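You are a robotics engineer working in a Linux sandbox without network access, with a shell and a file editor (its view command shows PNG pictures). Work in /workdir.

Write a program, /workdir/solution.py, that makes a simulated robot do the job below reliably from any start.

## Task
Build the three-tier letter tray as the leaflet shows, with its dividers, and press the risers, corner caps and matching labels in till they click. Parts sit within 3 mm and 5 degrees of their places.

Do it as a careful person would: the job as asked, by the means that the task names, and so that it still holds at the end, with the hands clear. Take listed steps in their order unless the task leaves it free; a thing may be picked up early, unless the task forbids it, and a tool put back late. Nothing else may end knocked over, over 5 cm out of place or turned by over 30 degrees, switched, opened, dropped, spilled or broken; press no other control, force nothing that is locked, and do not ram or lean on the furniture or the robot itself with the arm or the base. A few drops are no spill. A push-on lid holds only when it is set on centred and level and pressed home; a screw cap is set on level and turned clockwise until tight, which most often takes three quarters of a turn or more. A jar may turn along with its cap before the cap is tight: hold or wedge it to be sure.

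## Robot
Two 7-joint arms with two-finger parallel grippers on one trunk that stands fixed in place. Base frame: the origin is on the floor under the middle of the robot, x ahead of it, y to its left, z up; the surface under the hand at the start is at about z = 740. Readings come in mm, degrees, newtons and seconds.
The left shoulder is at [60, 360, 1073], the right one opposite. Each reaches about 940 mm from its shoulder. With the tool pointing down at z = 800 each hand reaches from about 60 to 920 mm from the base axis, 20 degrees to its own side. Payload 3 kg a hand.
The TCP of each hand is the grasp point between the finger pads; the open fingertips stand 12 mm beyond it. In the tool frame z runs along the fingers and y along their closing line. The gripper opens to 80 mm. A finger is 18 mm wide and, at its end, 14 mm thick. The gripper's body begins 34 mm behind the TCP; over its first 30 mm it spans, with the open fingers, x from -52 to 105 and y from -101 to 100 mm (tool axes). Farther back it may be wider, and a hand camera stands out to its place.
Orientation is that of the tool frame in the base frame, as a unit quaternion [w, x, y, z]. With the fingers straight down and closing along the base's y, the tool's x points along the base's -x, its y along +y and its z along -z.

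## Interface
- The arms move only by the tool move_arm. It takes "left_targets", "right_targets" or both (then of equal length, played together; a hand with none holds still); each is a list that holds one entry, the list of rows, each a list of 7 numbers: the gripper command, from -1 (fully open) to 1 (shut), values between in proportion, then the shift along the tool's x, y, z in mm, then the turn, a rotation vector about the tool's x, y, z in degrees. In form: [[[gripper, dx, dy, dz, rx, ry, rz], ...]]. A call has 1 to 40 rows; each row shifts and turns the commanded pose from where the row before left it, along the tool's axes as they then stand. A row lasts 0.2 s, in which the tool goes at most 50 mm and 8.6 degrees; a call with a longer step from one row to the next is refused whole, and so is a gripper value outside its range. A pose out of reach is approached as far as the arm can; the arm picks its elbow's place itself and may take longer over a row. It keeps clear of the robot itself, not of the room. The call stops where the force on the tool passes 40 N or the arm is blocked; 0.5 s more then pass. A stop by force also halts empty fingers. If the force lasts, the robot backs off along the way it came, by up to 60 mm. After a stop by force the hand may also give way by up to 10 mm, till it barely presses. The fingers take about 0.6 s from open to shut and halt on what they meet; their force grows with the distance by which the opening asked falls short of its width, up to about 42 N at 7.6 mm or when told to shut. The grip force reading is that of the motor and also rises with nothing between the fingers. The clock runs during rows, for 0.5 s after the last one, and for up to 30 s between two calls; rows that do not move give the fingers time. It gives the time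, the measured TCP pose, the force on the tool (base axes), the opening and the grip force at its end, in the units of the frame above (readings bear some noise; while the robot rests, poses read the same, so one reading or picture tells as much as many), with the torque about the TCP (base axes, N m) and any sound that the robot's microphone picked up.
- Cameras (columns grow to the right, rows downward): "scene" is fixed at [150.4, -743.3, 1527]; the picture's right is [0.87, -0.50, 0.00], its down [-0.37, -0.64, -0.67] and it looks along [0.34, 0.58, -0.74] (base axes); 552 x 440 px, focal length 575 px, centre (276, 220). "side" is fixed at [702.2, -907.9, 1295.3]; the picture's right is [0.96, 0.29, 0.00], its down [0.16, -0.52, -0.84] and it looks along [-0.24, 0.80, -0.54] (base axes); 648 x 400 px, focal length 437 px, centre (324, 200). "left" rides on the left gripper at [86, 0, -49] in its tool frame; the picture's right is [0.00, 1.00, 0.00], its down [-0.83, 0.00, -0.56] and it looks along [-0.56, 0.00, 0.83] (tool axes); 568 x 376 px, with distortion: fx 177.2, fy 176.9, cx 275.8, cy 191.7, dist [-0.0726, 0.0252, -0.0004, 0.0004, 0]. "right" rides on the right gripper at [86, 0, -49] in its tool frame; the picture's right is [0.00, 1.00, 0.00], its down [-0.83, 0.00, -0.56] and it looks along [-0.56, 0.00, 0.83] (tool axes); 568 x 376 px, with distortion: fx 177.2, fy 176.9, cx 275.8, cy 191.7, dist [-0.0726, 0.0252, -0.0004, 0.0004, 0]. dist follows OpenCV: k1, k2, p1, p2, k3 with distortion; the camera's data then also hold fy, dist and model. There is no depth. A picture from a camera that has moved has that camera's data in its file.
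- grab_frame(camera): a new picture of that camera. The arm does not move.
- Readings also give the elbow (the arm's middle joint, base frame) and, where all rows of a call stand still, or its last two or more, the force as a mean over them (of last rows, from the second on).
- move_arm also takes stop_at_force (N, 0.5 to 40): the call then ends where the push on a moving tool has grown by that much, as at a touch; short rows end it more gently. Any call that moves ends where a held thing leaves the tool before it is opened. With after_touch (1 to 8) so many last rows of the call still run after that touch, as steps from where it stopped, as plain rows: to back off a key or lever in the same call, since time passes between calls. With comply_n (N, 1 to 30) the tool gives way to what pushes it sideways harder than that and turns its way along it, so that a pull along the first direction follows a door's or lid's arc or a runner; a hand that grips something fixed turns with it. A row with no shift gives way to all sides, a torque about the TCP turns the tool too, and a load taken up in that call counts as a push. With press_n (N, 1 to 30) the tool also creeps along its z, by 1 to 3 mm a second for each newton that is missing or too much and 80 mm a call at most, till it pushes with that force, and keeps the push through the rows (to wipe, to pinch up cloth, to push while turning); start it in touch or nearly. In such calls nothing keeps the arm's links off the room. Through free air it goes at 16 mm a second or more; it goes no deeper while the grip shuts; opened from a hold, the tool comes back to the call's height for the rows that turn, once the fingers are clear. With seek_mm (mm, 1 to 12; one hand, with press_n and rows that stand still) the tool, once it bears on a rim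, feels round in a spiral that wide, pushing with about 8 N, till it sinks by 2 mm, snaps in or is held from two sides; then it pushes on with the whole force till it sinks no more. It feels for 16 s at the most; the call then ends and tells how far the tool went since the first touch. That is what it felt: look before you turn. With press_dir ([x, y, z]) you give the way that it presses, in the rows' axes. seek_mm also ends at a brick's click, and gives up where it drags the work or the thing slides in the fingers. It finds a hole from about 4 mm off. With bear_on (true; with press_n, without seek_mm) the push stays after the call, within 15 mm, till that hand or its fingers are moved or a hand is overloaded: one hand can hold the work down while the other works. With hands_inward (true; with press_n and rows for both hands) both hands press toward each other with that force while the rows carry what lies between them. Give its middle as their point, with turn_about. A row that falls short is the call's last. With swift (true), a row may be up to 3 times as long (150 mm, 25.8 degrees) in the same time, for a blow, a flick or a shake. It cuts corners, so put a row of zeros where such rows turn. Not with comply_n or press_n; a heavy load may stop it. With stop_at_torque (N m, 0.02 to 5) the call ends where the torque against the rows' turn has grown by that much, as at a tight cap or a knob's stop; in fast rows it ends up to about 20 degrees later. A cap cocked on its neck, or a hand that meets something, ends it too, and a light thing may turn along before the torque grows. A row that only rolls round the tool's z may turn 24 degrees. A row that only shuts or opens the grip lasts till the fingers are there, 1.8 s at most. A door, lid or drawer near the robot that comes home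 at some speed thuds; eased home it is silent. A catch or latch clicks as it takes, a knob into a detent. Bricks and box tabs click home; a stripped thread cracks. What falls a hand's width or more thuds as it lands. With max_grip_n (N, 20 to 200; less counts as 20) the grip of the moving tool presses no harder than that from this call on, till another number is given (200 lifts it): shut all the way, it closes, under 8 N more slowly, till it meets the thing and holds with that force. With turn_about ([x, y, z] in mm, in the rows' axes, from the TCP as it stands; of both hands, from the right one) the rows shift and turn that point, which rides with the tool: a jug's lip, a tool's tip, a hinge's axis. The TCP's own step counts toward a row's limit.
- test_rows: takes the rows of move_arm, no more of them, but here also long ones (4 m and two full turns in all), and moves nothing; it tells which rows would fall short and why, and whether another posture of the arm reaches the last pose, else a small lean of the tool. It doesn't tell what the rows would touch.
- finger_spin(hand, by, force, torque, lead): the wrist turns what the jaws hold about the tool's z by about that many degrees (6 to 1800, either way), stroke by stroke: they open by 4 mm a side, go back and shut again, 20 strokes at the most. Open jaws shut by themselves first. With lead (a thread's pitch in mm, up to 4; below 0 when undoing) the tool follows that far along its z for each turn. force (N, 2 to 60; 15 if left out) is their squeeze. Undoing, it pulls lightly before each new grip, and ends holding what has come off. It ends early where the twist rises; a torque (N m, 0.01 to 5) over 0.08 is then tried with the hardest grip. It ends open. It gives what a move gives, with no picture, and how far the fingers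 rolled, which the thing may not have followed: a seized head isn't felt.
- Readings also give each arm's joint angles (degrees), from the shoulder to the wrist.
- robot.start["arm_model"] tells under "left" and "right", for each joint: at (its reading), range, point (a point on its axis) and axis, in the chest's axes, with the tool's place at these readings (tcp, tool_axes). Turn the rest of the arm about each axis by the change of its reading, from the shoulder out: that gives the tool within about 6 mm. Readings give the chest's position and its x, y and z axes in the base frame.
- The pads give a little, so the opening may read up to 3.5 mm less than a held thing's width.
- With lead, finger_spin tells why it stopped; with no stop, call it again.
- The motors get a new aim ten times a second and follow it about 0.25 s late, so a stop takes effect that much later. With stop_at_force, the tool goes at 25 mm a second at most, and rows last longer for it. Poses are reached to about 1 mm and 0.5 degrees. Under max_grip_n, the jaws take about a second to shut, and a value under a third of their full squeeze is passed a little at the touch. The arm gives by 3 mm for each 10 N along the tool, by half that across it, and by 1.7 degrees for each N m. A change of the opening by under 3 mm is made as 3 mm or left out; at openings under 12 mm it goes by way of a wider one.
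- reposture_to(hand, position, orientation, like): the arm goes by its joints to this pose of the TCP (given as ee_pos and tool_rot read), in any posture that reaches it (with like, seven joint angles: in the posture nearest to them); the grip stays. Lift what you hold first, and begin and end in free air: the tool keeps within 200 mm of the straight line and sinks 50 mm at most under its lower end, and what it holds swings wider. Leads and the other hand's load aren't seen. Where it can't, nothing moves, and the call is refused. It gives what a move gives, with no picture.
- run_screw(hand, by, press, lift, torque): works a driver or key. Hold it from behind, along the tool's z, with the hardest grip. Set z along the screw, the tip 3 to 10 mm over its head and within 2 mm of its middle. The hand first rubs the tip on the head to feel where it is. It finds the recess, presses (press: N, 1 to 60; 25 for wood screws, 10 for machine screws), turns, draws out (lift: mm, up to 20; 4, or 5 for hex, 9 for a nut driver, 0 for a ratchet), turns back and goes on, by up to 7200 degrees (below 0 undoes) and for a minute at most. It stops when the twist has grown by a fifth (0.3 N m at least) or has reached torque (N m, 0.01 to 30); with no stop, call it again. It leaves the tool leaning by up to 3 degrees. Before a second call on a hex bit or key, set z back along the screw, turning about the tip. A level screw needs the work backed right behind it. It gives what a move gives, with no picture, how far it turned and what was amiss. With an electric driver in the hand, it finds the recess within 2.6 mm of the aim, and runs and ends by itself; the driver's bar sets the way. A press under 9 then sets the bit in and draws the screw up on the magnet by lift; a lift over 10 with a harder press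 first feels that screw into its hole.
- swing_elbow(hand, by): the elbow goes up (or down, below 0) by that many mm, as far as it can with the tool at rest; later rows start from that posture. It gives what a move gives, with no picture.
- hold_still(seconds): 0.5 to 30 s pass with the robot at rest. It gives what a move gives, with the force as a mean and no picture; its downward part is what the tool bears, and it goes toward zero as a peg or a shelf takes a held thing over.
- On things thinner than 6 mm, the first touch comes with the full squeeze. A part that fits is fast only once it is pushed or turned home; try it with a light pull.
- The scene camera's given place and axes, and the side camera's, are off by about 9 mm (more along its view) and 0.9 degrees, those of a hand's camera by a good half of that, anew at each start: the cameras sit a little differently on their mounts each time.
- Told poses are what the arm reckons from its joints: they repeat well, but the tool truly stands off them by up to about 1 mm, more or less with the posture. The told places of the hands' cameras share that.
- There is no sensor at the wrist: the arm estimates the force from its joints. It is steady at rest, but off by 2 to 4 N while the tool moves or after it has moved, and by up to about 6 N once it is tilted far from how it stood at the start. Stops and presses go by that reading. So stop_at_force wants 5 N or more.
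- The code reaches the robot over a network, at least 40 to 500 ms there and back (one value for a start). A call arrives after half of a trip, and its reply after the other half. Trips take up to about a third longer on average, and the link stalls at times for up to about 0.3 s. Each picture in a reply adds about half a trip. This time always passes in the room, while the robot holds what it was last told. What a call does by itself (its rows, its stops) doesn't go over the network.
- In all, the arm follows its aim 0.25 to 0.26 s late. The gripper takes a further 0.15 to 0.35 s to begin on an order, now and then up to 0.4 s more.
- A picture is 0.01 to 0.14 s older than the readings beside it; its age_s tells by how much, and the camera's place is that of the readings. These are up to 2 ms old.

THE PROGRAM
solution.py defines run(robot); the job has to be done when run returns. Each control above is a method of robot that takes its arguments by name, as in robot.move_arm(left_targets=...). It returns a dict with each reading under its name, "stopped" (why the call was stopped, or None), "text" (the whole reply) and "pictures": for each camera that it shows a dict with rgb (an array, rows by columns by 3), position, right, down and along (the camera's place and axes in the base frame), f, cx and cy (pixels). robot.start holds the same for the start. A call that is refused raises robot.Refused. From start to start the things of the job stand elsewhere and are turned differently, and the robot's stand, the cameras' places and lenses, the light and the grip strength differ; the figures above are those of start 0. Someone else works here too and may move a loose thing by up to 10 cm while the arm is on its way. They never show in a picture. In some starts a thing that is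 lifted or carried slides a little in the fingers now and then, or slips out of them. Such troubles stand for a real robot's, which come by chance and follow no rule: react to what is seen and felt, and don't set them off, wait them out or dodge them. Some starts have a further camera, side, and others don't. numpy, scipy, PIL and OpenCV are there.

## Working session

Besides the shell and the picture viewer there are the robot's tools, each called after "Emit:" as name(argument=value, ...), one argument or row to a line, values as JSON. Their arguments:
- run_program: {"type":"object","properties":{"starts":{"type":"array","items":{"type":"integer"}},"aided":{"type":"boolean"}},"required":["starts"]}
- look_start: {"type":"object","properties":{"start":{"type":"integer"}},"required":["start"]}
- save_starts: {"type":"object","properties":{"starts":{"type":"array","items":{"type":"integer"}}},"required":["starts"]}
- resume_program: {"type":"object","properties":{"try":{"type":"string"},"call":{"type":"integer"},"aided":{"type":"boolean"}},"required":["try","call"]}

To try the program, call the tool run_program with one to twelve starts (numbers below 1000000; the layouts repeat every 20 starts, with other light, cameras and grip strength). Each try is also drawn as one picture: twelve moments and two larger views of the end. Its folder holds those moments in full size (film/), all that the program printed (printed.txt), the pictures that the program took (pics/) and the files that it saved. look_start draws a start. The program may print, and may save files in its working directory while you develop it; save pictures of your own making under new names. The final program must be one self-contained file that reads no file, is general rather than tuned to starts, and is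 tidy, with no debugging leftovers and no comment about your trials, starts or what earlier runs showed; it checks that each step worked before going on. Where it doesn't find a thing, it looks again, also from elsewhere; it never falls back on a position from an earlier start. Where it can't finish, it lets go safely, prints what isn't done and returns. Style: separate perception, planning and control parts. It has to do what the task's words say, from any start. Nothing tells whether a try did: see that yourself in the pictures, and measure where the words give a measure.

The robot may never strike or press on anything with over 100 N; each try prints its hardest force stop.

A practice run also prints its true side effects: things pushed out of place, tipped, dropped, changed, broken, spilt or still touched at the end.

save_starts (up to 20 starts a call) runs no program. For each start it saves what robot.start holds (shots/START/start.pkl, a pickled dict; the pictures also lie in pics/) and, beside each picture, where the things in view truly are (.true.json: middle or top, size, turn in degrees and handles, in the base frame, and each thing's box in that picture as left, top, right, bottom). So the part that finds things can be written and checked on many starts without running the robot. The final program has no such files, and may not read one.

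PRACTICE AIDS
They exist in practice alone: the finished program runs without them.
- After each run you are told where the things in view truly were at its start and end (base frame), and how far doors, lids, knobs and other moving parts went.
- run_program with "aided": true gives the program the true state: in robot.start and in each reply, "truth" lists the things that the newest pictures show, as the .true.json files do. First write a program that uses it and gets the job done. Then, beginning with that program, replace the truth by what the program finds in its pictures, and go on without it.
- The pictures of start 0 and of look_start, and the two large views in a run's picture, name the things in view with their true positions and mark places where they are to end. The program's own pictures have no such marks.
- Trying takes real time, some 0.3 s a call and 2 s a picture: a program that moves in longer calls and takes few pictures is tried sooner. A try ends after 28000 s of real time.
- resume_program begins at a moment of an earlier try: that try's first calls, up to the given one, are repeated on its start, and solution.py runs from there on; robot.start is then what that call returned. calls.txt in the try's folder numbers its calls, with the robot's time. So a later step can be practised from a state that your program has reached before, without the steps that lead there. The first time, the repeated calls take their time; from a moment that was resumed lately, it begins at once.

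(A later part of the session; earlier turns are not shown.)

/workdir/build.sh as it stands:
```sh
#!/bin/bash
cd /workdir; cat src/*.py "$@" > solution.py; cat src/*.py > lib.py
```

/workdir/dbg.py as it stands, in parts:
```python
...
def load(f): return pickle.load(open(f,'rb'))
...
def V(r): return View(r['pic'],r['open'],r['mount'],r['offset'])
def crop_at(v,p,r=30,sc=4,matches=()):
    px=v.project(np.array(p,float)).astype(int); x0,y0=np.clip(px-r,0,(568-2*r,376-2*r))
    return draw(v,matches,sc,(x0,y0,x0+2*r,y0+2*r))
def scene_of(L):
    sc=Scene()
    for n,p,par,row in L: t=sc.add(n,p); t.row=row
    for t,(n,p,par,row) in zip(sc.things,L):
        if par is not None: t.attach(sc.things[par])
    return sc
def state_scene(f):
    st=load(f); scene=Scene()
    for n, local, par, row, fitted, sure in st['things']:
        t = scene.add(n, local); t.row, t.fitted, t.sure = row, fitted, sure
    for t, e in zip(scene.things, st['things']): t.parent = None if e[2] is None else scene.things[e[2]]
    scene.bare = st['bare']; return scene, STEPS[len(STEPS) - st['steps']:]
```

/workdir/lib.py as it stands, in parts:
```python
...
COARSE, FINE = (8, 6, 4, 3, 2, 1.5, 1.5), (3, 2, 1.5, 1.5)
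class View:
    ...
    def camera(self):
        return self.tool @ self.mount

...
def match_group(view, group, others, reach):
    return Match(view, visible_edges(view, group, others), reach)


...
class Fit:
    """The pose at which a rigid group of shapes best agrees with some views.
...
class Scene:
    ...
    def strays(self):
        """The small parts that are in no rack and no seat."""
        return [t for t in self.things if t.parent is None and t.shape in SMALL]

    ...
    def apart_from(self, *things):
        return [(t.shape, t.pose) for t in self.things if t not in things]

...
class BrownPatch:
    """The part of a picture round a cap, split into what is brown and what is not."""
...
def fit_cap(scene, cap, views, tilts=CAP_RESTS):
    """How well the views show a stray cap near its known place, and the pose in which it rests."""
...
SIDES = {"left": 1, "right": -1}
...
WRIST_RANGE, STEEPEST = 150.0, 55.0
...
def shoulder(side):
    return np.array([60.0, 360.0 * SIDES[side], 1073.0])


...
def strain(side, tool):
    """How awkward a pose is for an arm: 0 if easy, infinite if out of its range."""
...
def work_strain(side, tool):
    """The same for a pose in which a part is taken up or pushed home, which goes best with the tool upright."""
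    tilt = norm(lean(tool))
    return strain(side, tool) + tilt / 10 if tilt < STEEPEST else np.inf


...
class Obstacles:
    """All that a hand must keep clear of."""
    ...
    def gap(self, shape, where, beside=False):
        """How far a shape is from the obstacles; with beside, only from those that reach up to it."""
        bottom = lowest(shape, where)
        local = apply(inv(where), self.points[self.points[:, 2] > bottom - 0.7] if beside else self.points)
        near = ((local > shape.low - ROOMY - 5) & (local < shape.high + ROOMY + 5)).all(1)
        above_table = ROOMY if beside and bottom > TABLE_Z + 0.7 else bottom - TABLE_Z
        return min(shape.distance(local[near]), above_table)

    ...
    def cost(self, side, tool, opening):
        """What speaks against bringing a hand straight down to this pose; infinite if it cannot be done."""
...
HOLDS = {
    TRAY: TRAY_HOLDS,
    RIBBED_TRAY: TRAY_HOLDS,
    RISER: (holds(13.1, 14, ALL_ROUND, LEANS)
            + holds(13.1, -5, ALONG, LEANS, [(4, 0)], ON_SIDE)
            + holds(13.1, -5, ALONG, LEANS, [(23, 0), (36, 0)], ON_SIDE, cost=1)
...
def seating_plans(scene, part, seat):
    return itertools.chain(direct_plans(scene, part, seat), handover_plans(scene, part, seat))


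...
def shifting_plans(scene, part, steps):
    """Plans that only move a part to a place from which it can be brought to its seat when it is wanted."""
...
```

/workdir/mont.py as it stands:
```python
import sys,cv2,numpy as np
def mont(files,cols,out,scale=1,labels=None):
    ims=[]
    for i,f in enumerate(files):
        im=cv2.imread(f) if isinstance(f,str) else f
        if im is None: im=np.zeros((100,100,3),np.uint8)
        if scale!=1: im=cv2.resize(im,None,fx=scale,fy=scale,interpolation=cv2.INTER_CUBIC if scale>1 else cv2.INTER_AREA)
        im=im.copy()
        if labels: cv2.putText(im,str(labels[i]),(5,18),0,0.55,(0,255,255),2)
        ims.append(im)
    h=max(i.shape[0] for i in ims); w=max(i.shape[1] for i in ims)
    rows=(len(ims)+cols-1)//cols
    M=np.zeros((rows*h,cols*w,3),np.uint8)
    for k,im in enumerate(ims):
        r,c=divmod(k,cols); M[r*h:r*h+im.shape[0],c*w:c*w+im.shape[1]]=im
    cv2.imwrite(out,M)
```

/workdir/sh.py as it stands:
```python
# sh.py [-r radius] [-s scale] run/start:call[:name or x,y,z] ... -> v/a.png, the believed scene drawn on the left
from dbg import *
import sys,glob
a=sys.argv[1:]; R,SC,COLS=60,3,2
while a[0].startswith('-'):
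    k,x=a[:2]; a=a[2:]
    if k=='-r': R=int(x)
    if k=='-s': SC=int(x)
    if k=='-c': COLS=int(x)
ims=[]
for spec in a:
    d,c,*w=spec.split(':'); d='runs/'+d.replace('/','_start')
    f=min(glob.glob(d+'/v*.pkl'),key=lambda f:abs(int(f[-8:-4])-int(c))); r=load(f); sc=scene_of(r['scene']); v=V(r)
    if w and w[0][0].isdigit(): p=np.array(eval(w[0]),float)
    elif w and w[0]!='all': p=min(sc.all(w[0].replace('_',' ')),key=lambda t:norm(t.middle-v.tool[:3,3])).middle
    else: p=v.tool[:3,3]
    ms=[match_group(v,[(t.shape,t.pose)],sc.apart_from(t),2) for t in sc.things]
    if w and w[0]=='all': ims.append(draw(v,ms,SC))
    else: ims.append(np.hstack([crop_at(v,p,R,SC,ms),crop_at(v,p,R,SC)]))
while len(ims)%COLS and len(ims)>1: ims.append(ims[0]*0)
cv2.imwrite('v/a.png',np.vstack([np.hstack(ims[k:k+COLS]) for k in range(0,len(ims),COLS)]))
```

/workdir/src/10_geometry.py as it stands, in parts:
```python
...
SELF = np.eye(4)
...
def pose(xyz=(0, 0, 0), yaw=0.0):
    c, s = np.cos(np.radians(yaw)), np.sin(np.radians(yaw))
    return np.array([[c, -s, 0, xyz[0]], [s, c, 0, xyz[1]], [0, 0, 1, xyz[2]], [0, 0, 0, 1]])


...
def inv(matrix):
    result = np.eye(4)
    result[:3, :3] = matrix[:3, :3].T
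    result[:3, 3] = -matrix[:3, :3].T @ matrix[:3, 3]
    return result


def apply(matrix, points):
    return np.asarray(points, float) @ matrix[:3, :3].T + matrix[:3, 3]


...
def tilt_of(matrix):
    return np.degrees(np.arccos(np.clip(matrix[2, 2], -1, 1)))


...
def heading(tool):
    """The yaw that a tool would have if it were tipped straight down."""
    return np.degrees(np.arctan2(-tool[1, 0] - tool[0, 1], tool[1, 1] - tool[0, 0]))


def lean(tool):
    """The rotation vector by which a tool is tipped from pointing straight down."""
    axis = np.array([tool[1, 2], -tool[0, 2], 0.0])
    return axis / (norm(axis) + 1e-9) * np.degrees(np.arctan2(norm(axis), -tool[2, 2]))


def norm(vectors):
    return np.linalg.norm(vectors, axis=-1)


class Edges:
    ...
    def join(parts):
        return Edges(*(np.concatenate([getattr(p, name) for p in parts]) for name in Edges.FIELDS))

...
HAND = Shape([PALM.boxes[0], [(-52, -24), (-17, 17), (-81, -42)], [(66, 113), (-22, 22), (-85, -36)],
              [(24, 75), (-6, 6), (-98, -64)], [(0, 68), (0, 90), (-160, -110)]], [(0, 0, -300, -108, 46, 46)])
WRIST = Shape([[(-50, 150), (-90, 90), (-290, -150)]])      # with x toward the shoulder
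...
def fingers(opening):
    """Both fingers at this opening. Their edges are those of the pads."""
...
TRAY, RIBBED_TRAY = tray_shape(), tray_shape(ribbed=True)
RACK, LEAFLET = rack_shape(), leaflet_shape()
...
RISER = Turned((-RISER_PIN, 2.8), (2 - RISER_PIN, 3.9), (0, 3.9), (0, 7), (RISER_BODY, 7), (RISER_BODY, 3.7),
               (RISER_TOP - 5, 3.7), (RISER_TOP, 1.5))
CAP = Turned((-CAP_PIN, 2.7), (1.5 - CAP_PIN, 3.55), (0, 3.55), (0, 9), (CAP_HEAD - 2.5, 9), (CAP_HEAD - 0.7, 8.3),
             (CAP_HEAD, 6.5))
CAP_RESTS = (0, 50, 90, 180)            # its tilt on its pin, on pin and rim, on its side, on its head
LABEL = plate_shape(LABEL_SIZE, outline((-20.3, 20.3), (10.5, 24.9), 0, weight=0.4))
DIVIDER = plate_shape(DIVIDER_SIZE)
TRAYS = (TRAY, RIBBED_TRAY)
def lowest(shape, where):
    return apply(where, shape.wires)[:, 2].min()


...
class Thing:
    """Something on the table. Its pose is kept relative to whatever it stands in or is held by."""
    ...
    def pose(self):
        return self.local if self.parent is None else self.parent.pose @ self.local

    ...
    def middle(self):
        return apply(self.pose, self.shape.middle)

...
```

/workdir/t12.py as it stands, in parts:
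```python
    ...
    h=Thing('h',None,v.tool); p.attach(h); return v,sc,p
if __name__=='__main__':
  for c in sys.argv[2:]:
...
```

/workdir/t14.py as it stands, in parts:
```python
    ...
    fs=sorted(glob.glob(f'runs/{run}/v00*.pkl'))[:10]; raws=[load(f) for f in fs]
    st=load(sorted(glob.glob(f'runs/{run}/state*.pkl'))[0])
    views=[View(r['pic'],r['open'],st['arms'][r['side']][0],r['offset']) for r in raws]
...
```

```bash
cd /workdir && cat > top.py <<'EOF'
# top.py statefile... -> v/a.png : plan view of believed scenes (x up, y left)
from dbg import *
import sys,glob
def plan(scene,sc=0.55,extra=()):
    W,H=int(1100*sc),int(520*sc); im=np.full((H,W,3),255,np.uint8)
    px=lambda p:np.c_[(550-p[:,1])*sc,(760-p[:,0])*sc].astype(int)
    col={TRAY:(150,150,0),RIBBED_TRAY:(0,150,150),RACK:(90,90,90),RISER:(0,0,0),CAP:(0,60,200),LABEL:(255,0,0),DIVIDER:(0,160,0),LEAFLET:(200,200,200)}
    for b in scene.bare: cv2.circle(im,tuple(px(np.array([b]))[0]),1,(220,255,220),-1)
    for s,p in [(t.shape,t.pose) for t in scene.things]+list(extra):
        for q in px(apply(p,s.wires)): cv2.circle(im,tuple(q),0 if s in (RACK,LEAFLET)+TRAYS else 1,col.get(s,(255,0,255)),-1)
    return im
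if __name__=='__main__':
    ims=[]
    for a in sys.argv[1:]:
        d,*c=a.split(':'); d='runs/'+d.replace('/','_start'); fs=sorted(glob.glob(d+'/state*.pkl'))
        f=min(fs,key=lambda f:abs(int(f[-8:-4])-int(c[0]))) if c else fs[-1]
        im=plan(state_scene(f)[0]); cv2.putText(im,a,(4,14),0,0.5,(0,0,0)); ims.append(im)
    while len(ims)%2 and len(ims)>1: ims.append(ims[0]*0)
    cv2.imwrite('v/a.png',np.vstack([np.hstack(ims[k:k+2]) for k in range(0,len(ims),2)]))
EOF
python top.py 022/4 022/6 022/19 022/8
```

```text
(no output)
```

View /workdir/v/a.png

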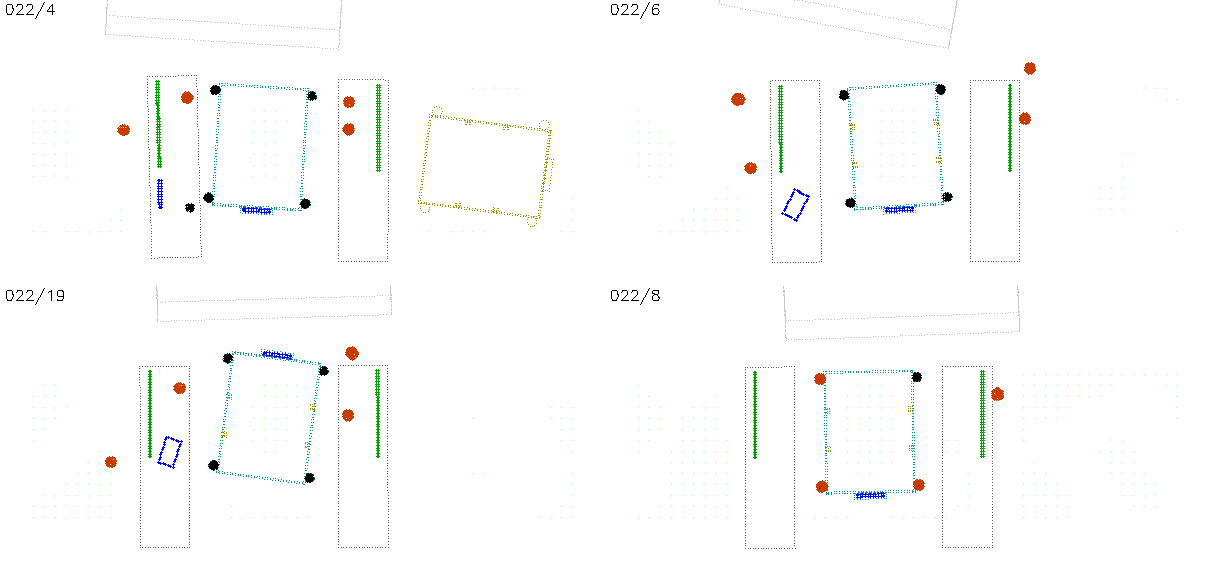

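```bash
cd /workdir && ./build.sh dev/hook.py && cat > t30.py <<'EOF'
from dbg import *
import glob,time
for d in ('022_start6','022_start19','022_start8'):
    sc,steps=state_scene(sorted(glob.glob(f'runs/{d}/state*.pkl'))[-1])
    part=[p for p in sc.strays() if p.name==steps[0].name][0]
    print(d,part.name,part.middle,round(tilt_of(part.pose)),part.sure, 'low',lowest(part.shape,part.pose))
    ob=Obstacles(sc.apart_from(part))
    for h in HOLDS[part.shape]:
        t=part.pose@h.tool
        if norm(lean(t))<STEEPEST:
            print('  w',h.width,'lean',round(norm(lean(t))),'hd',round(heading(t)),[ (round(work_strain(s,t),1),round(ob.gap(HAND,t),1),round(ob.gap(fingers(round(h.opening)),t,True),1),round(ob.cost(s,t,h.opening),1)) for s in SIDES if np.isfinite(strain(s,t))]) if part.shape is LABEL or norm(lean(t))<5 else 0
    seat=sc[steps[0].tray].pose@steps[0].seat
    print(' handover',[round(p.cost,1) for p in itertools.islice(seating_plans(sc,part,seat),4)],'shift',[round(p.cost,1) for p in itertools.islice(shifting_plans(sc,part,steps),4)])
EOF
python t30.py; for s in 6 19 8; do tail -4 runs/022_start$s/log.txt | cut -c1-250; done
```

```text
022_start6 cream label [387.41 203.33 756.34] 90 True low 753.8102219991057
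  w 47.0 lean 0 hd 63 [(np.float64(0.9), np.float64(18.1), 15.0, np.float64(inf)), (np.float64(3.1), np.float64(18.1), 15.0, np.float64(inf))]
  w 47.0 lean 0 hd -117 [(np.float64(0.0), np.float64(24.7), 15.0, np.float64(inf)), (np.float64(4.0), np.float64(24.7), 15.0, np.float64(inf))]
  w 47.0 lean 0 hd 63 [(np.float64(0.9), np.float64(18.1), 15.0, np.float64(inf)), (np.float64(3.2), np.float64(18.1), 15.0, np.float64(inf))]
  w 47.0 lean 0 hd -117 [(np.float64(0.0), np.float64(27.7), 15.0, np.float64(inf)), (np.float64(4.1), np.float64(27.7), 15.0, np.float64(inf))]
  w 47.0 lean 0 hd 63 [(np.float64(0.8), np.float64(18.1), 15.0, np.float64(inf)), (np.float64(3.4), np.float64(18.1), 15.0, np.float64(inf))]
  w 47.0 lean 0 hd -117 [(np.float64(0.0), np.float64(30.3), 15.0, np.float64(inf)), (np.float64(4.3), np.float64(30.3), 15.0, np.float64(inf))]
  w 27.0 lean 0 hd 153 [(np.float64(0.9), np.float64(-11.4), 15.0, np.float64(inf)), (np.float64(3.4), np.float64(-11.4), 15.0, np.float64(inf))]
  w 27.0 lean 0 hd -27 [(np.float64(0.0), np.float64(16.1), 15.0, np.float64(inf)), (np.float64(4.2), np.float64(16.1), 15.0, np.float64(inf))]
 handover [] shift []
022_start19 cream label [458.03 241.27 756.48] 90 True low 753.9791617524512
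  w 47.0 lean 0 hd 72 [(np.float64(0.9), np.float64(-18.0), 15.0, np.float64(inf)), (np.float64(4.5), np.float64(-18.0), 15.0, np.float64(inf))]
  w 47.0 lean 0 hd -108 [(np.float64(0.0), np.float64(10.4), 15.0, np.float64(inf))]
  w 47.0 lean 0 hd 72 [(np.float64(0.9), np.float64(-19.5), 15.0, np.float64(inf)), (np.float64(4.6), np.float64(-19.5), 15.0, np.float64(inf))]
  w 47.0 lean 0 hd -108 [(np.float64(0.0), np.float64(14.4), 15.0, np.float64(inf))]
  w 47.0 lean 0 hd 72 [(np.float64(0.8), np.float64(-21.7), 15.0, np.float64(inf)), (np.float64(4.8), np.float64(-21.7), 15.0, np.float64(inf))]
  w 47.0 lean 0 hd -108 [(np.float64(0.0), np.float64(18.1), 15.0, np.float64(inf))]
  w 27.0 lean 0 hd 162 [(np.float64(0.9), np.float64(-22.3), np.float64(-4.0), np.float64(inf)), (np.float64(4.8), np.float64(-22.3), np.float64(-4.0), np.float64(inf))]
  w 27.0 lean 0 hd -18 [(np.float64(0.0), np.float64(-22.3), np.float64(-4.0), np.float64(inf)), (np.float64(5.3), np.float64(-22.3), np.float64(-4.0), np.float64(inf))]
 handover [] shift []
022_start8 cap [ 564.82 -163.5   747.97] 50 True low 740.0
  w 16.7 lean 0 hd -178 [(np.float64(3.3), np.float64(3.7), np.float64(-5.2), np.float64(inf)), (np.float64(0.6), np.float64(3.7), np.float64(-5.2), np.float64(inf))]
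  w 16.7 lean 0 hd 2 [(np.float64(3.3), np.float64(3.7), np.float64(-5.2), np.float64(inf)), (np.float64(0.2), np.float64(3.7), np.float64(-5.2), np.float64(inf))]
  w 18.0 lean 0 hd -88 [(np.float64(3.3), np.float64(3.7), np.float64(-0.9), np.float64(inf))]
  w 18.0 lean 0 hd 92 [(np.float64(0.2), np.float64(3.7), np.float64(-0.9), np.float64(inf))]
 handover [] shift []
[452] TROUBLE no cream label could be taken from where it was
[452] TROUBLE no cream label could be taken from where it was
[452] TROUBLE no cream label could be taken from where it was
[452] TROUBLE the cream label could not be fitted
[535] TROUBLE no cream label could be taken from where it was
[535] TROUBLE no cream label could be taken from where it was
[535] TROUBLE no cream label could be taken from where it was
[535] TROUBLE the cream label could not be fitted
[607] TROUBLE no cap could be taken from where it was
[607] TROUBLE no cap could be taken from where it was
[607] TROUBLE no cap could be taken from where it was
[607] TROUBLE the cap could not be fitted
```

```bash
cd /workdir && python - <<'EOF'
from dbg import *
import json,glob
st=load(glob.glob('shots/0/start.pkl')[0])
am=st['arm_model']['left']; 
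for j in (am['joints'] if isinstance(am,dict) and 'joints' in am else am): print(j)
print({k:v for k,v in am.items() if k!='joints'})
ims=[]
for cam in ('scene','side'):
    p=st['pictures'][cam]; im=cv2.resize(np.ascontiguousarray(p['rgb'][:,:,::-1]),None,fx=2,fy=2,interpolation=cv2.INTER_CUBIC)
    R=np.c_[p['right'],p['down'],p['along']]
    for side in ('left','right'):
        w,x,y,z=st[side+'_tool_rot']; tool=pose(st[side+'_ee_pos']); tool[:3,:3]=Rotation.from_quat([x,y,z,w]).as_matrix()
        toward = apply(inv(tool), shoulder(side)); wrist = tool @ pose(yaw=np.degrees(np.arctan2(toward[1], toward[0])))
        for pts,c in ((apply(wrist,WRIST.wires),(0,0,255)),(apply(tool,HAND.wires[::2]),(0,200,0))):
            q=(pts-p['position'])@R; q=(q[:,:2]/q[:,2:]*p['f']+(p['cx'],p['cy']))*2
            for u in q.astype(int): cv2.circle(im,tuple(u),0,c,-1)
    ims.append(im)
cv2.imwrite('v/a.png',np.hstack([ims[0][:560,150:900],ims[1][:560,250:950]]))
EOF
```

```text
at
range
point
axis
slides
tcp
tool_axes
{'at': [20.33, 8.41, 5.75, 118.39, -1.18, 53.26, 26.71], 'range': [[-164.0, 164.0], [-99.0, 99.0], [-164.0, 164.0], [6.0, 174.0], [-164.0, 164.0], [-33.0, 179.0], [-209.0, 119.0]], 'point': [[60.0, 360.0, 0.0], [60.0, 360.0, 0.0], [103.4, 343.9, 312.6], [176.6, 308.0, 300.6], [496.4, 149.2, 136.9], [496.4, 149.2, 136.9], [575.1, 109.8, 29.9]], 'axis': [[0.0, 0.0, -1.0], [0.3475, 0.9377, 0.0], [-0.1372, 0.0508, -0.9892], [0.4386, 0.8986, -0.0147], [-0.7161, 0.3593, 0.5984], [0.4497, 0.8932, 0.0019], [-0.0006, -0.0018, 1.0]], 'slides': [False, False, False, False, False, False, False], 'tcp': [575.2, 110.0, -70.1], 'tool_axes': [[-1.0, 0.0003, -0.0006], [0.0003, 1.0, 0.0018], [0.0006, 0.0018, -1.0]]}
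```

View /workdir/v/a.png

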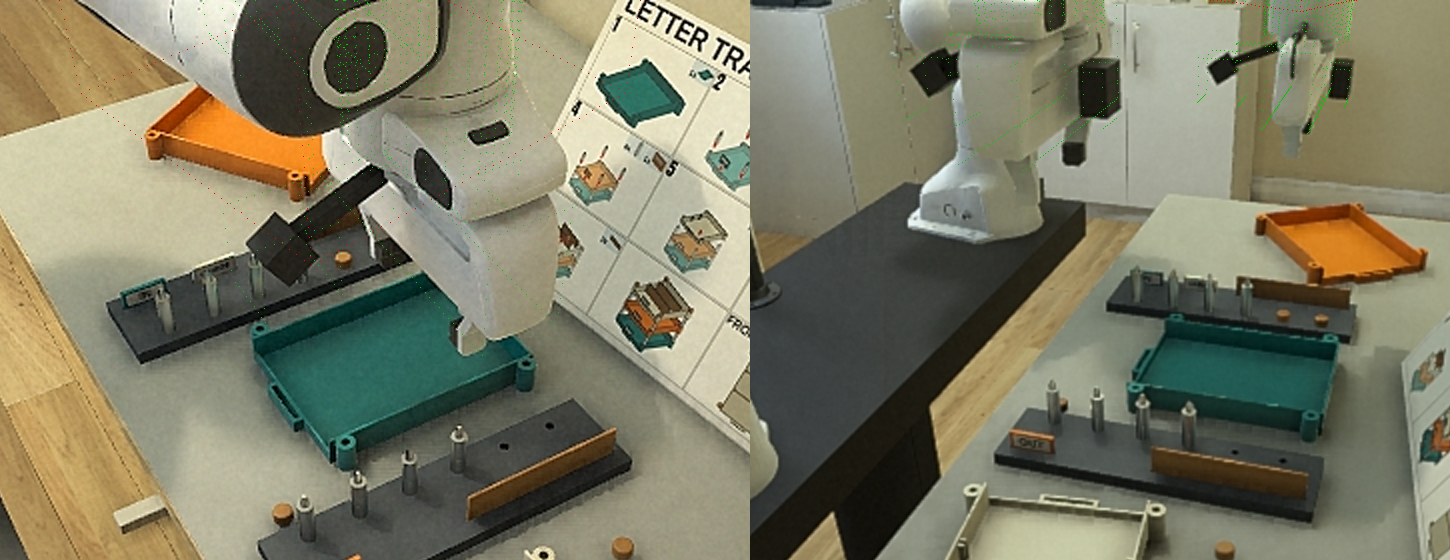

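```bash
cd /workdir && grep -n "closed 0.0" -B9 -A3 runs/022_start8/log.txt | cut -c1-200 | head -40; echo; grep -n "PICK divider" -A42 runs/022_start2/log.txt | cut -c1-150 | head -60
```

```text
182-[561]   held cap [-0.06 -0.51 -0.13  0.34  0.11  0.29] 0.82 60 0.82 True
183-[561]   refit cream tray [-0.58  0.22  0.    0.    0.   -0.13] 0.88 350
184-[572]   touch [0.68 0.3  8.53] -> [ 0.16 -0.39  1.13] lean 0 True
185-[573]   # ['heard: snap']
186-[574]   press (12,) True [ 0.13 -0.45 -0.67]
187-[577]   refit cream tray [-0.05 -0.12  0.    0.    0.    0.06] 0.84 371
188-[577] DONE cap
189-[580] PICK cap [ 588. -220.  747.] right hd 82 lean 14 w 16.7 cost 5.2  cpu 187
190-[582]   cap 0.85 [ 586.81 -221.16  746.68] tilt 50 yaw -93
191:[587]   closed 0.0 [ 0.12  0.08 -0.67]
192-[588] TROUBLE the fingers missed the cap
193-[599]   refit rack [-0.26  0.94  0.    0.    0.    0.06] 0.95 1262
194-[599]   likely [[564.0, -164.0, 759.0], [800.0, -466.0, 759.0]]

194:[583] PICK divider [533. 269. 746.] left hd -4 lean 0 w 2.3 cost 0.5  cpu 164
195-[585]   refit rack [-0.18 -0.71  0.    0.    0.    0.07] 0.98 525
196-[590]   closed 2.3 [-0.15  0.14 -1.  ]
197-[593]   held divider [-0.44  0.02  0.53 -0.3  -0.24 -0.16] 0.88 250 0.88 True
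198-[593]   refit cream tray [-1.84 -0.33  0.    0.    0.    0.46] 0.76 622
199-[599]   touch [ 0.13 -0.16 28.37] -> [0.14 0.34 1.17] lean 0 True
200-[601]   press (8,) False [0.44 0.73 1.07]
201-[604]   refit cream tray [0.44 0.12 0.   0.   0.   0.07] 0.70 744
202-[604] DONE divider
203:[607] PICK divider [ 529. -137.  746.] right hd 0 lean 0 w 2.3 cost 1.2  cpu 166
204-[609]   refit rack [-0.62  0.6   0.    0.    0.   -0.08] 0.97 513
205-[614]   closed 2.3 [-0.27 -0.31 -0.3 ]
206-[617]   held divider [-3.23 -0.6   2.64  0.36 -2.49  0.04] 0.97 342 0.97 True
207-[617]   refit cream tray [ 0.66 -0.61  0.    0.    0.   -0.06] 0.69 869
208-[624]   touch [-0.14  0.03 28.05] -> [-0.65 -0.27 21.25] lean 3 True
209-[626]   press (8,) False [-0.53 -0.13 18.24]
210-[629]   held divider [ 0.23  0.07  1.7   0.06  3.82 -0.08] 0.93 341 0.93 True
211-[629]   refit cream tray [-0.25  0.08  0.    0.    0.    0.03] 0.67 846
212-[640]   touch [-0.38  0.6  28.33] -> [-0.24  0.73 22.62] lean 1 True
213-[642]   press (8,) False [ 0.18  0.27 22.  ]
214-[645]   held divider [ 0.07  0.13 -0.07  0.03 -0.09  0.11] 0.93 344 0.93 True
215-[645]   refit cream tray [-0.08 -0.48  0.    0.    0.    0.01] 0.69 860
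216-[656]   touch [ 0.21 -0.05 28.39] -> [ 0.38 -0.19 22.17] lean 1 True
217-[658]   press (8,) False [ 0.21 -0.66 21.76]
218-[661]   held divider [-0.12 -0.49  0.89  0.03  1.12  0.01] 0.91 333 0.91 True
219-[661]   refit cream tray [ 0.25  0.15  0.    0.    0.   -0.02] 0.66 814
220-[667]   touch [-0.88 -0.18 29.46] -> [-0.78  0.54 22.45] lean 2 True
221-[669]   press (8,) False [-0.78  0.46 20.92]
222-[672]   held divider [ 0.89  0.45 -0.55  0.    0.11 -0.05] 0.92 335 0.92 True
223-[672]   refit cream tray [-0.15 -0.04  0.    0.    0.    0.  ] 0.66 828
224-[678]   touch [ 0.02  0.33 29.3 ] -> [ 0.07  0.33 22.17] lean 2 True
225-[680]   press (8,) False [ 0.19 -0.23 21.66]
226-[683]   held divider [-0.27 -0.1  -0.07  0.11 -0.13 -0.05] 0.93 342 0.93 True
227-[683]   refit cream tray [0.3  0.04 0.   0.   0.   0.01] 0.66 828
228-[694]   touch [-0.33 -0.17 28.88] -> [-0.13 -0.69 22.69] lean 3 True
229-[696]   press (8,) False [ 0.04 -0.89 21.97]
230-[699]   held divider [ 0.14  0.01 -0.82 -0.05 -0.41  0.03] 0.95 353 0.95 True
231-[699]   refit cream tray [ 0.   -0.2   0.    0.    0.    0.01] 0.67 837
232-[705]   touch [ 1.4  -0.05 29.05] -> [ 1.32 -0.21 21.44] lean 2 True
233-[707]   press (8,) False [ 1.85 -0.   19.82]
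234-[710]   held divider [ 1.13  0.09 -0.24 -0.01  0.56 -0.08] 0.93 344 0.93 True
235-[710]   refit cream tray [-0.46 -0.02  0.    0.    0.    0.02] 0.67 827
236-[716]   touch [-1.33 -0.07 29.29] -> [-1.84 -0.3  21.06] lean 2 True
237-[718]   press (8,) False [-1.04 -0.59 20.07]
238-[721]   held divider [ 0.14  0.   -0.04 -0.04  0.79  0.09] 0.95 349 0.95 True
239-[721]   refit cream tray [-0.06 -0.15  0.    0.    0.   -0.02] 0.66 821
240-[732]   touch [ 0.88  0.72 28.78] -> [ 1.06  1.27 22.69] lean 4 True
241-[734]   press (8,) False [ 0.51  1.65 22.68]
242-[737]   held divider [ 0.28  0.03  0.09 -0.01 -0.07  0.03] 0.93 343 0.93 True
243-[737]   refit cream tray [ 0.   -0.13  0.    0.    0.   -0.01] 0.65 811
244-[748]   touch [-0.48 -0.95 28.74] -> [-0.71 -0.94 21.03] lean 3 True
245-[750]   press (8,) False [-0.71 -0.82 20.13]
```

```bash
cd /workdir && python sh.py -r 34 -s 4 -c 2 022/8:582:587,-221,748 022/8:604:565,-163,748 && cp v/a.png v/b.png && python sh.py -s 2 -c 2 022/2:629:all 022/2:683:all && python -c "
import cv2,numpy as np
a,b=cv2.imread('/workdir/v/a.png'),cv2.imread('/workdir/v/b.png'); a=a[:,:1136]
cv2.imwrite('/workdir/v/a.png',np.vstack([a[60:],cv2.copyMakeBorder(b,0,0,0,1136-b.shape[1],0)]))"
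```

```text
(no output)
```

View /workdir/v/a.png

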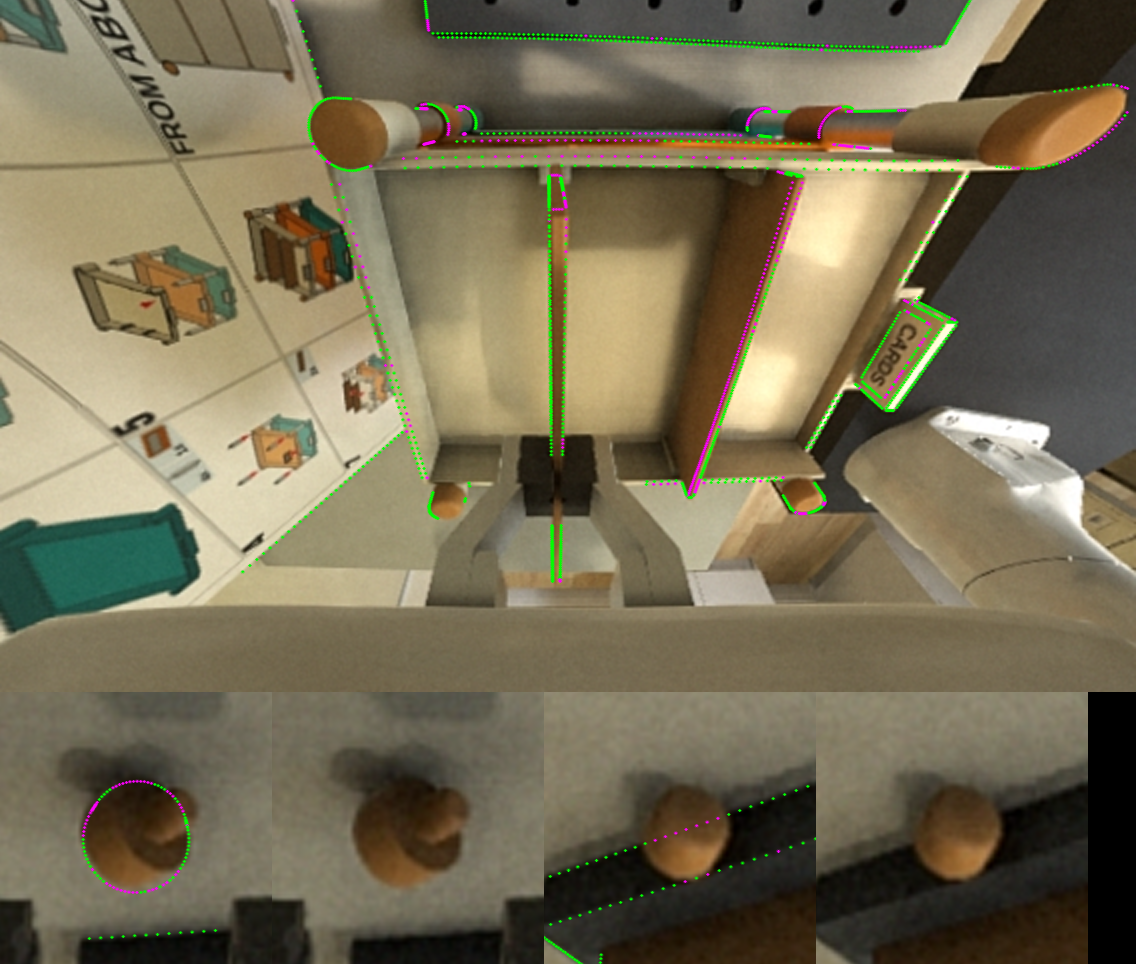

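```bash
cd /workdir && grep -h "  cap " runs/022_start8/log.txt | cut -c1-120; python - <<'EOF'
from dbg import *
import glob
fs=[f for f in sorted(glob.glob('runs/022_start8/v*.pkl')) if 'inspect' in load(f)['by']]
print(fs)
ims=[]
for f in fs:
    r=load(f); v=V(r)
    p=(587,-221,748)
    if norm(v.camera[:2,3]-p[:2])<200 and r['call']<590: ims.append(crop_at(v,p,30,4)); print(f,v.camera[:3,3])
cv2.imwrite('v/a.png',np.hstack(ims))
EOF
```

```text
[44]   cap 0.88 [514.67 -54.62 747.5 ] tilt 0 yaw 0
[50]   cap 0.81 [573.58 308.68 747.5 ] tilt 0 yaw 0
[56]   cap 0.86 [508.04 321.42 747.5 ] tilt 0 yaw 0
[64]   cap 0.84 [660.56 -71.96 751.5 ] tilt 180 yaw 0
[69]   cap 0.88 [513.43 -54.06 747.5 ] tilt 0 yaw 0
[95]   cap 0.83 [ 520.37 -208.49  747.5 ] tilt 0 yaw 0
[100]   cap 0.88 [660.22 -71.63 751.5 ] tilt 180 yaw 0
[124]   cap 0.8 [ 587.88 -219.75  746.68] tilt 50 yaw -98
[502]   cap 0.94 [573.2  309.35 747.5 ] tilt 0 yaw 0
[527]   cap 0.92 [507.7  322.27 747.5 ] tilt 0 yaw 0
[553]   cap 0.87 [ 520.08 -208.95  747.5 ] tilt 0 yaw 0
[582]   cap 0.85 [ 586.81 -221.16  746.68] tilt 50 yaw -93
[605]   cap 0.9 [ 566.35 -163.45  746.68] tilt 50 yaw -178
['runs/022_start8/v0041.pkl', 'runs/022_start8/v0044.pkl', 'runs/022_start8/v0047.pkl', 'runs/022_start8/v0050.pkl', 'runs/022_start8/v0053.pkl', 'runs/022_start8/v0056.pkl', 'runs/022_start8/v0061.pkl', 'runs/022_start8/v0064.pkl', 'runs/022_start8/v0092.pkl', 'runs/022_start8/v0095.pkl', 'runs/022_start8/v0121.pkl', 'runs/022_start8/v0124.pkl', 'runs/022_start8/v0602.pkl', 'runs/022_start8/v0605.pkl']
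runs/022_start8/v0061.pkl [ 532.4  -142.99  837.74]
runs/022_start8/v0095.pkl [ 588.05 -334.59  844.22]
runs/022_start8/v0121.pkl [ 460.2  -289.4   845.15]
runs/022_start8/v0124.pkl [ 582.2  -363.87  844.96]
```

View /workdir/v/a.png

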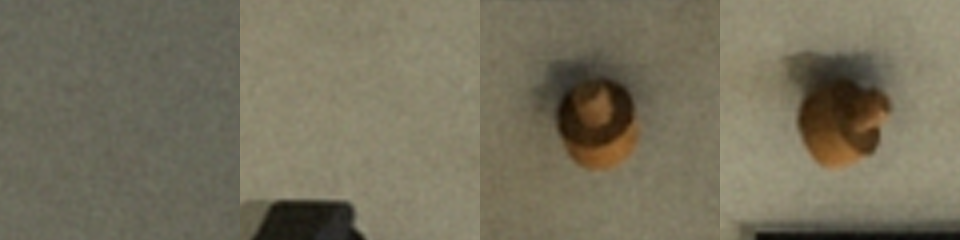

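```bash
cd /workdir && cat > t31.py <<'EOF'
from dbg import *
rs=[load(f'runs/022_start8/v{c:04d}.pkl') for c in (121,124)]; vs=[V(r) for r in rs]; sc=scene_of(rs[1]['scene'])
cap=Thing('cap',CAP,pose((587,-221,747)))
sc.things=[t for t in sc.things if norm(t.middle-cap.middle)>30]+[cap]
ims=[]
for tilt in (0,50,90,105,120,135,180):
    m,w=fit_cap(sc,cap,vs,[tilt]); f=Fit([(CAP,SELF)],w,vs,(1,1,.3,3,3,3),FINE)
    print(tilt,round(m,2),w[:3,3],w[:3,2],round(f.score,2),f.pose[:3,2])
    if tilt in(50,90,120): ims.append(np.hstack([crop_at(v,cap.middle,20,5,[match_group(v,[(CAP,w)],(),2)]) for v in vs]))
P_=[BrownPatch(v,np.r_[cap.middle[:2],750],sc.apart_from(cap)) for v in vs]
ims.append(np.hstack([cv2.resize(cv2.cvtColor((p.brown*200+p.valid*55).astype(np.uint8)[48:168,48:168],cv2.COLOR_GRAY2BGR),(200,200)) for p in P_]))
cv2.imwrite('v/a.png',np.vstack([np.hstack(ims[:2]),np.hstack(ims[2:])]))
EOF
python t31.py
```

```text
0 0.68 [ 586.18 -224.05  747.5 ] [0. 0. 1.] 0.44 [0.05 0.01 1.  ]
50 0.81 [ 589.78 -221.22  746.68] [-0.67 -0.37  0.64] 0.68 [-0.63 -0.3   0.71]
90 0.79 [ 583.82 -224.39  748.69] [0.86 0.51 0.  ] 0.92 [ 0.79  0.61 -0.  ]
105 0.79 [ 583.02 -226.32  750.73] [ 0.74  0.63 -0.26] 0.84 [ 0.77  0.64 -0.04]
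120 0.81 [ 582.6  -224.91  752.3 ] [ 0.76  0.42 -0.5 ] 0.56 [ 0.79  0.47 -0.41]
135 0.79 [ 583.61 -225.09  753.27] [ 0.6   0.38 -0.71] 0.52 [ 0.63  0.32 -0.71]
180 0.76 [ 588.14 -221.37  751.5 ] [ 0.  0. -1.] 0.53 [-0.   -0.06 -1.  ]
```

View /workdir/v/a.png

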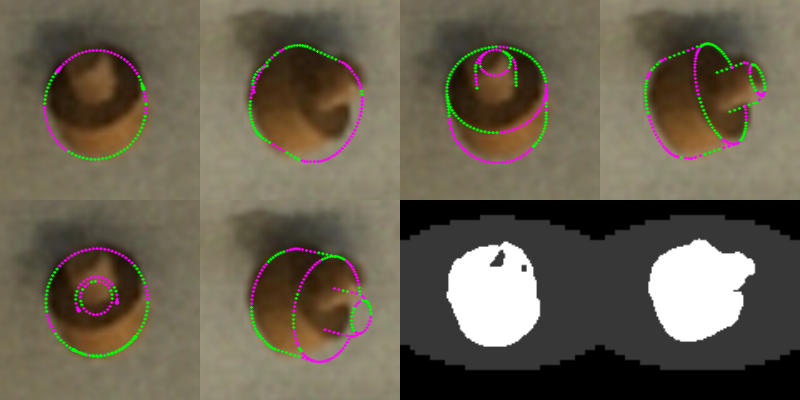

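```bash
cd /workdir && cat > t32.py <<'EOF'
from dbg import *
import glob,re
from multiprocessing import Pool
def cases():
    out=[]
    for d in sorted(glob.glob('runs/02[1-9]_start*')):
        fs=sorted(glob.glob(d+'/v*.pkl')); calls=[int(f[-8:-4]) for f in fs]
        for l in open(d+'/log.txt'):
            m=re.match(r'\[(\d+)\]   cap (\S+) \[(.*?)\] tilt (\d+)',l)
            if m and int(m[1]) in calls and float(m[2])>0.5:
                i=calls.index(int(m[1]))
                if 'inspect' in load(fs[i])['by']: out.append((fs[i-1:i+1],np.array(m[3].split(),float),int(m[4])))
    return out
def one(c):
    fs,p,t0=c; rs=[load(f) for f in fs]; vs=[V(r) for r in rs]; sc=scene_of(rs[1]['scene'])
    cap=Thing('cap',CAP,pose(p)); sc.things=[t for t in sc.things if t.shape is not CAP or norm(t.middle-cap.middle)>25]+[cap]
    res=[]
    for tilt in CAP_RESTS:
        m,w=fit_cap(sc,cap,vs,[tilt]); fr=pose(apply(w,CAP.middle)); f=Fit([(CAP,inv(fr)@w)],fr,vs,(1,1,.3,1,1,8),FINE,sc.apart_from(cap))
        res.append((m,f.score,f.support,f.pose@inv(fr)@w))
    b=int(np.argmax([r[0]+r[1]*0.5 for r in res]))
    im=np.hstack([crop_at(v,cap.middle,20,2) for v in vs]); cv2.putText(im,f'{t0}>{CAP_RESTS[b]}',(2,12),0,0.45,(255,255,255))
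    return f'{fs[1][5:-4]} {t0}>{CAP_RESTS[b]} '+' | '.join(f'{r[0]:.2f} {r[1]:.2f}' for r in res),im
if __name__=='__main__':
    C_=cases(); pickle.dump(C_,open('capcases.pkl','wb'))
    with Pool(8) as p: R=p.map(one,C_)
    for i,(t,_) in enumerate(R): print(i,t)
    ims=[r[1] for r in R]
    while len(ims)%7: ims.append(ims[0]*0)
    cv2.imwrite('v/a.png',np.vstack([np.hstack(ims[k:k+7]) for k in range(0,len(ims),7)]))
EOF
nproc; time python t32.py
```

```text
2
0 021_start1/v0042 0>0 0.91 0.96 | 0.90 0.74 | 0.84 0.51 | 0.84 0.64
1 021_start1/v0050 0>0 0.86 0.74 | 0.83 0.61 | 0.82 0.44 | 0.72 0.39
2 021_start1/v0058 180>180 0.68 0.46 | 0.80 0.43 | 0.78 0.33 | 0.86 0.82
3 021_start1/v0089 180>180 0.74 0.34 | 0.81 0.44 | 0.82 0.49 | 0.87 0.86
4 021_start6/v0042 0>0 0.94 0.92 | 0.91 0.56 | 0.87 0.48 | 0.85 0.46
5 021_start6/v0050 53>50 0.75 0.28 | 0.88 0.77 | 0.86 0.46 | 0.84 0.32
6 021_start6/v0056 0>0 0.88 0.77 | 0.85 0.53 | 0.84 0.45 | 0.77 0.42
7 021_start6/v0064 53>0 0.88 0.90 | 0.91 0.57 | 0.86 0.36 | 0.86 0.51
8 021_start6/v0095 180>50 0.80 0.38 | 0.89 0.83 | 0.86 0.61 | 0.89 0.39
9 021_start6/v0844 53>50 0.76 0.52 | 0.87 0.94 | 0.83 0.36 | 0.86 0.40
10 021_start6/v0873 90>90 0.72 0.30 | 0.79 0.51 | 0.86 0.73 | 0.78 0.32
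11 021_start9/v0042 53>0 0.89 0.90 | 0.90 0.63 | 0.86 0.44 | 0.86 0.48
12 021_start9/v0075 0>0 0.89 0.89 | 0.89 0.67 | 0.83 0.34 | 0.83 0.37
13 022_start0/v0042 50>0 0.70 0.94 | 0.73 0.58 | 0.71 0.55 | 0.63 0.29
14 022_start0/v0048 0>0 0.85 0.88 | 0.81 0.56 | 0.74 0.49 | 0.63 0.31
15 022_start10/v0044 0>0 0.89 0.94 | 0.82 0.61 | 0.75 0.58 | 0.65 0.29
16 022_start10/v0052 0>0 0.84 0.90 | 0.83 0.67 | 0.83 0.41 | 0.67 0.20
17 022_start18/v0042 0>0 0.87 0.95 | 0.86 0.55 | 0.83 0.58 | 0.71 0.27
18 022_start18/v0048 0>0 0.70 0.89 | 0.69 0.43 | 0.68 0.42 | 0.58 0.21
19 022_start18/v0056 0>0 0.89 0.95 | 0.85 0.57 | 0.80 0.57 | 0.69 0.22
20 022_start19/v0044 0>0 0.78 0.83 | 0.78 0.58 | 0.76 0.46 | 0.62 0.27
21 022_start19/v0052 50>0 0.83 0.89 | 0.86 0.52 | 0.79 0.65 | 0.73 0.49
22 022_start19/v0093 0>0 0.76 0.75 | 0.75 0.44 | 0.70 0.41 | 0.59 0.23
23 022_start2/v0042 50>0 0.84 0.87 | 0.81 0.69 | 0.75 0.52 | 0.65 0.30
24 022_start2/v0048 0>0 0.87 0.97 | 0.82 0.59 | 0.80 0.46 | 0.70 0.44
25 022_start2/v0072 0>0 0.92 0.93 | 0.85 0.53 | 0.82 0.55 | 0.77 0.26
26 022_start2/v0103 0>0 0.82 0.90 | 0.81 0.63 | 0.75 0.49 | 0.65 0.31
27 022_start3/v0042 0>0 0.88 0.95 | 0.84 0.52 | 0.79 0.61 | 0.68 0.27
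28 022_start3/v0048 0>0 0.86 0.91 | 0.82 0.66 | 0.76 0.40 | 0.66 0.29
29 022_start3/v0056 0>0 0.89 0.91 | 0.76 0.44 | 0.70 0.34 | 0.58 0.26
30 022_start4/v0044 0>0 0.88 0.70 | 0.88 0.51 | 0.83 0.48 | 0.75 0.28
31 022_start5/v0042 0>0 0.91 0.88 | 0.85 0.59 | 0.79 0.41 | 0.67 0.27
32 022_start5/v0050 0>0 0.90 0.78 | 0.78 0.64 | 0.73 0.42 | 0.62 0.26
33 022_start6/v0042 0>0 0.88 0.93 | 0.84 0.56 | 0.80 0.48 | 0.69 0.31
34 022_start6/v0048 0>0 0.84 0.95 | 0.82 0.56 | 0.77 0.37 | 0.66 0.28
35 022_start6/v0056 0>0 0.85 0.72 | 0.84 0.55 | 0.80 0.43 | 0.75 0.36
36 022_start6/v0062 50>50 0.75 0.25 | 0.87 0.81 | 0.79 0.39 | 0.72 0.32
37 022_start6/v0093 50>50 0.64 0.40 | 0.80 0.86 | 0.74 0.38 | 0.71 0.40
38 022_start8/v0044 0>0 0.88 0.89 | 0.77 0.59 | 0.73 0.44 | 0.63 0.33
39 022_start8/v0050 0>0 0.81 0.89 | 0.80 0.53 | 0.77 0.57 | 0.69 0.29
40 022_start8/v0056 0>0 0.86 0.86 | 0.77 0.43 | 0.71 0.37 | 0.59 0.35
41 022_start8/v0064 180>180 0.64 0.40 | 0.75 0.44 | 0.80 0.55 | 0.84 0.77
42 022_start8/v0095 0>0 0.83 0.92 | 0.80 0.54 | 0.75 0.48 | 0.64 0.37
43 022_start8/v0124 50>90 0.68 0.44 | 0.81 0.62 | 0.80 0.92 | 0.76 0.54
44 022_start8/v0605 50>90 0.81 0.55 | 0.90 0.70 | 0.88 0.89 | 0.78 0.50
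real	0m25.270s
user	0m49.142s
sys	0m0.347s
```

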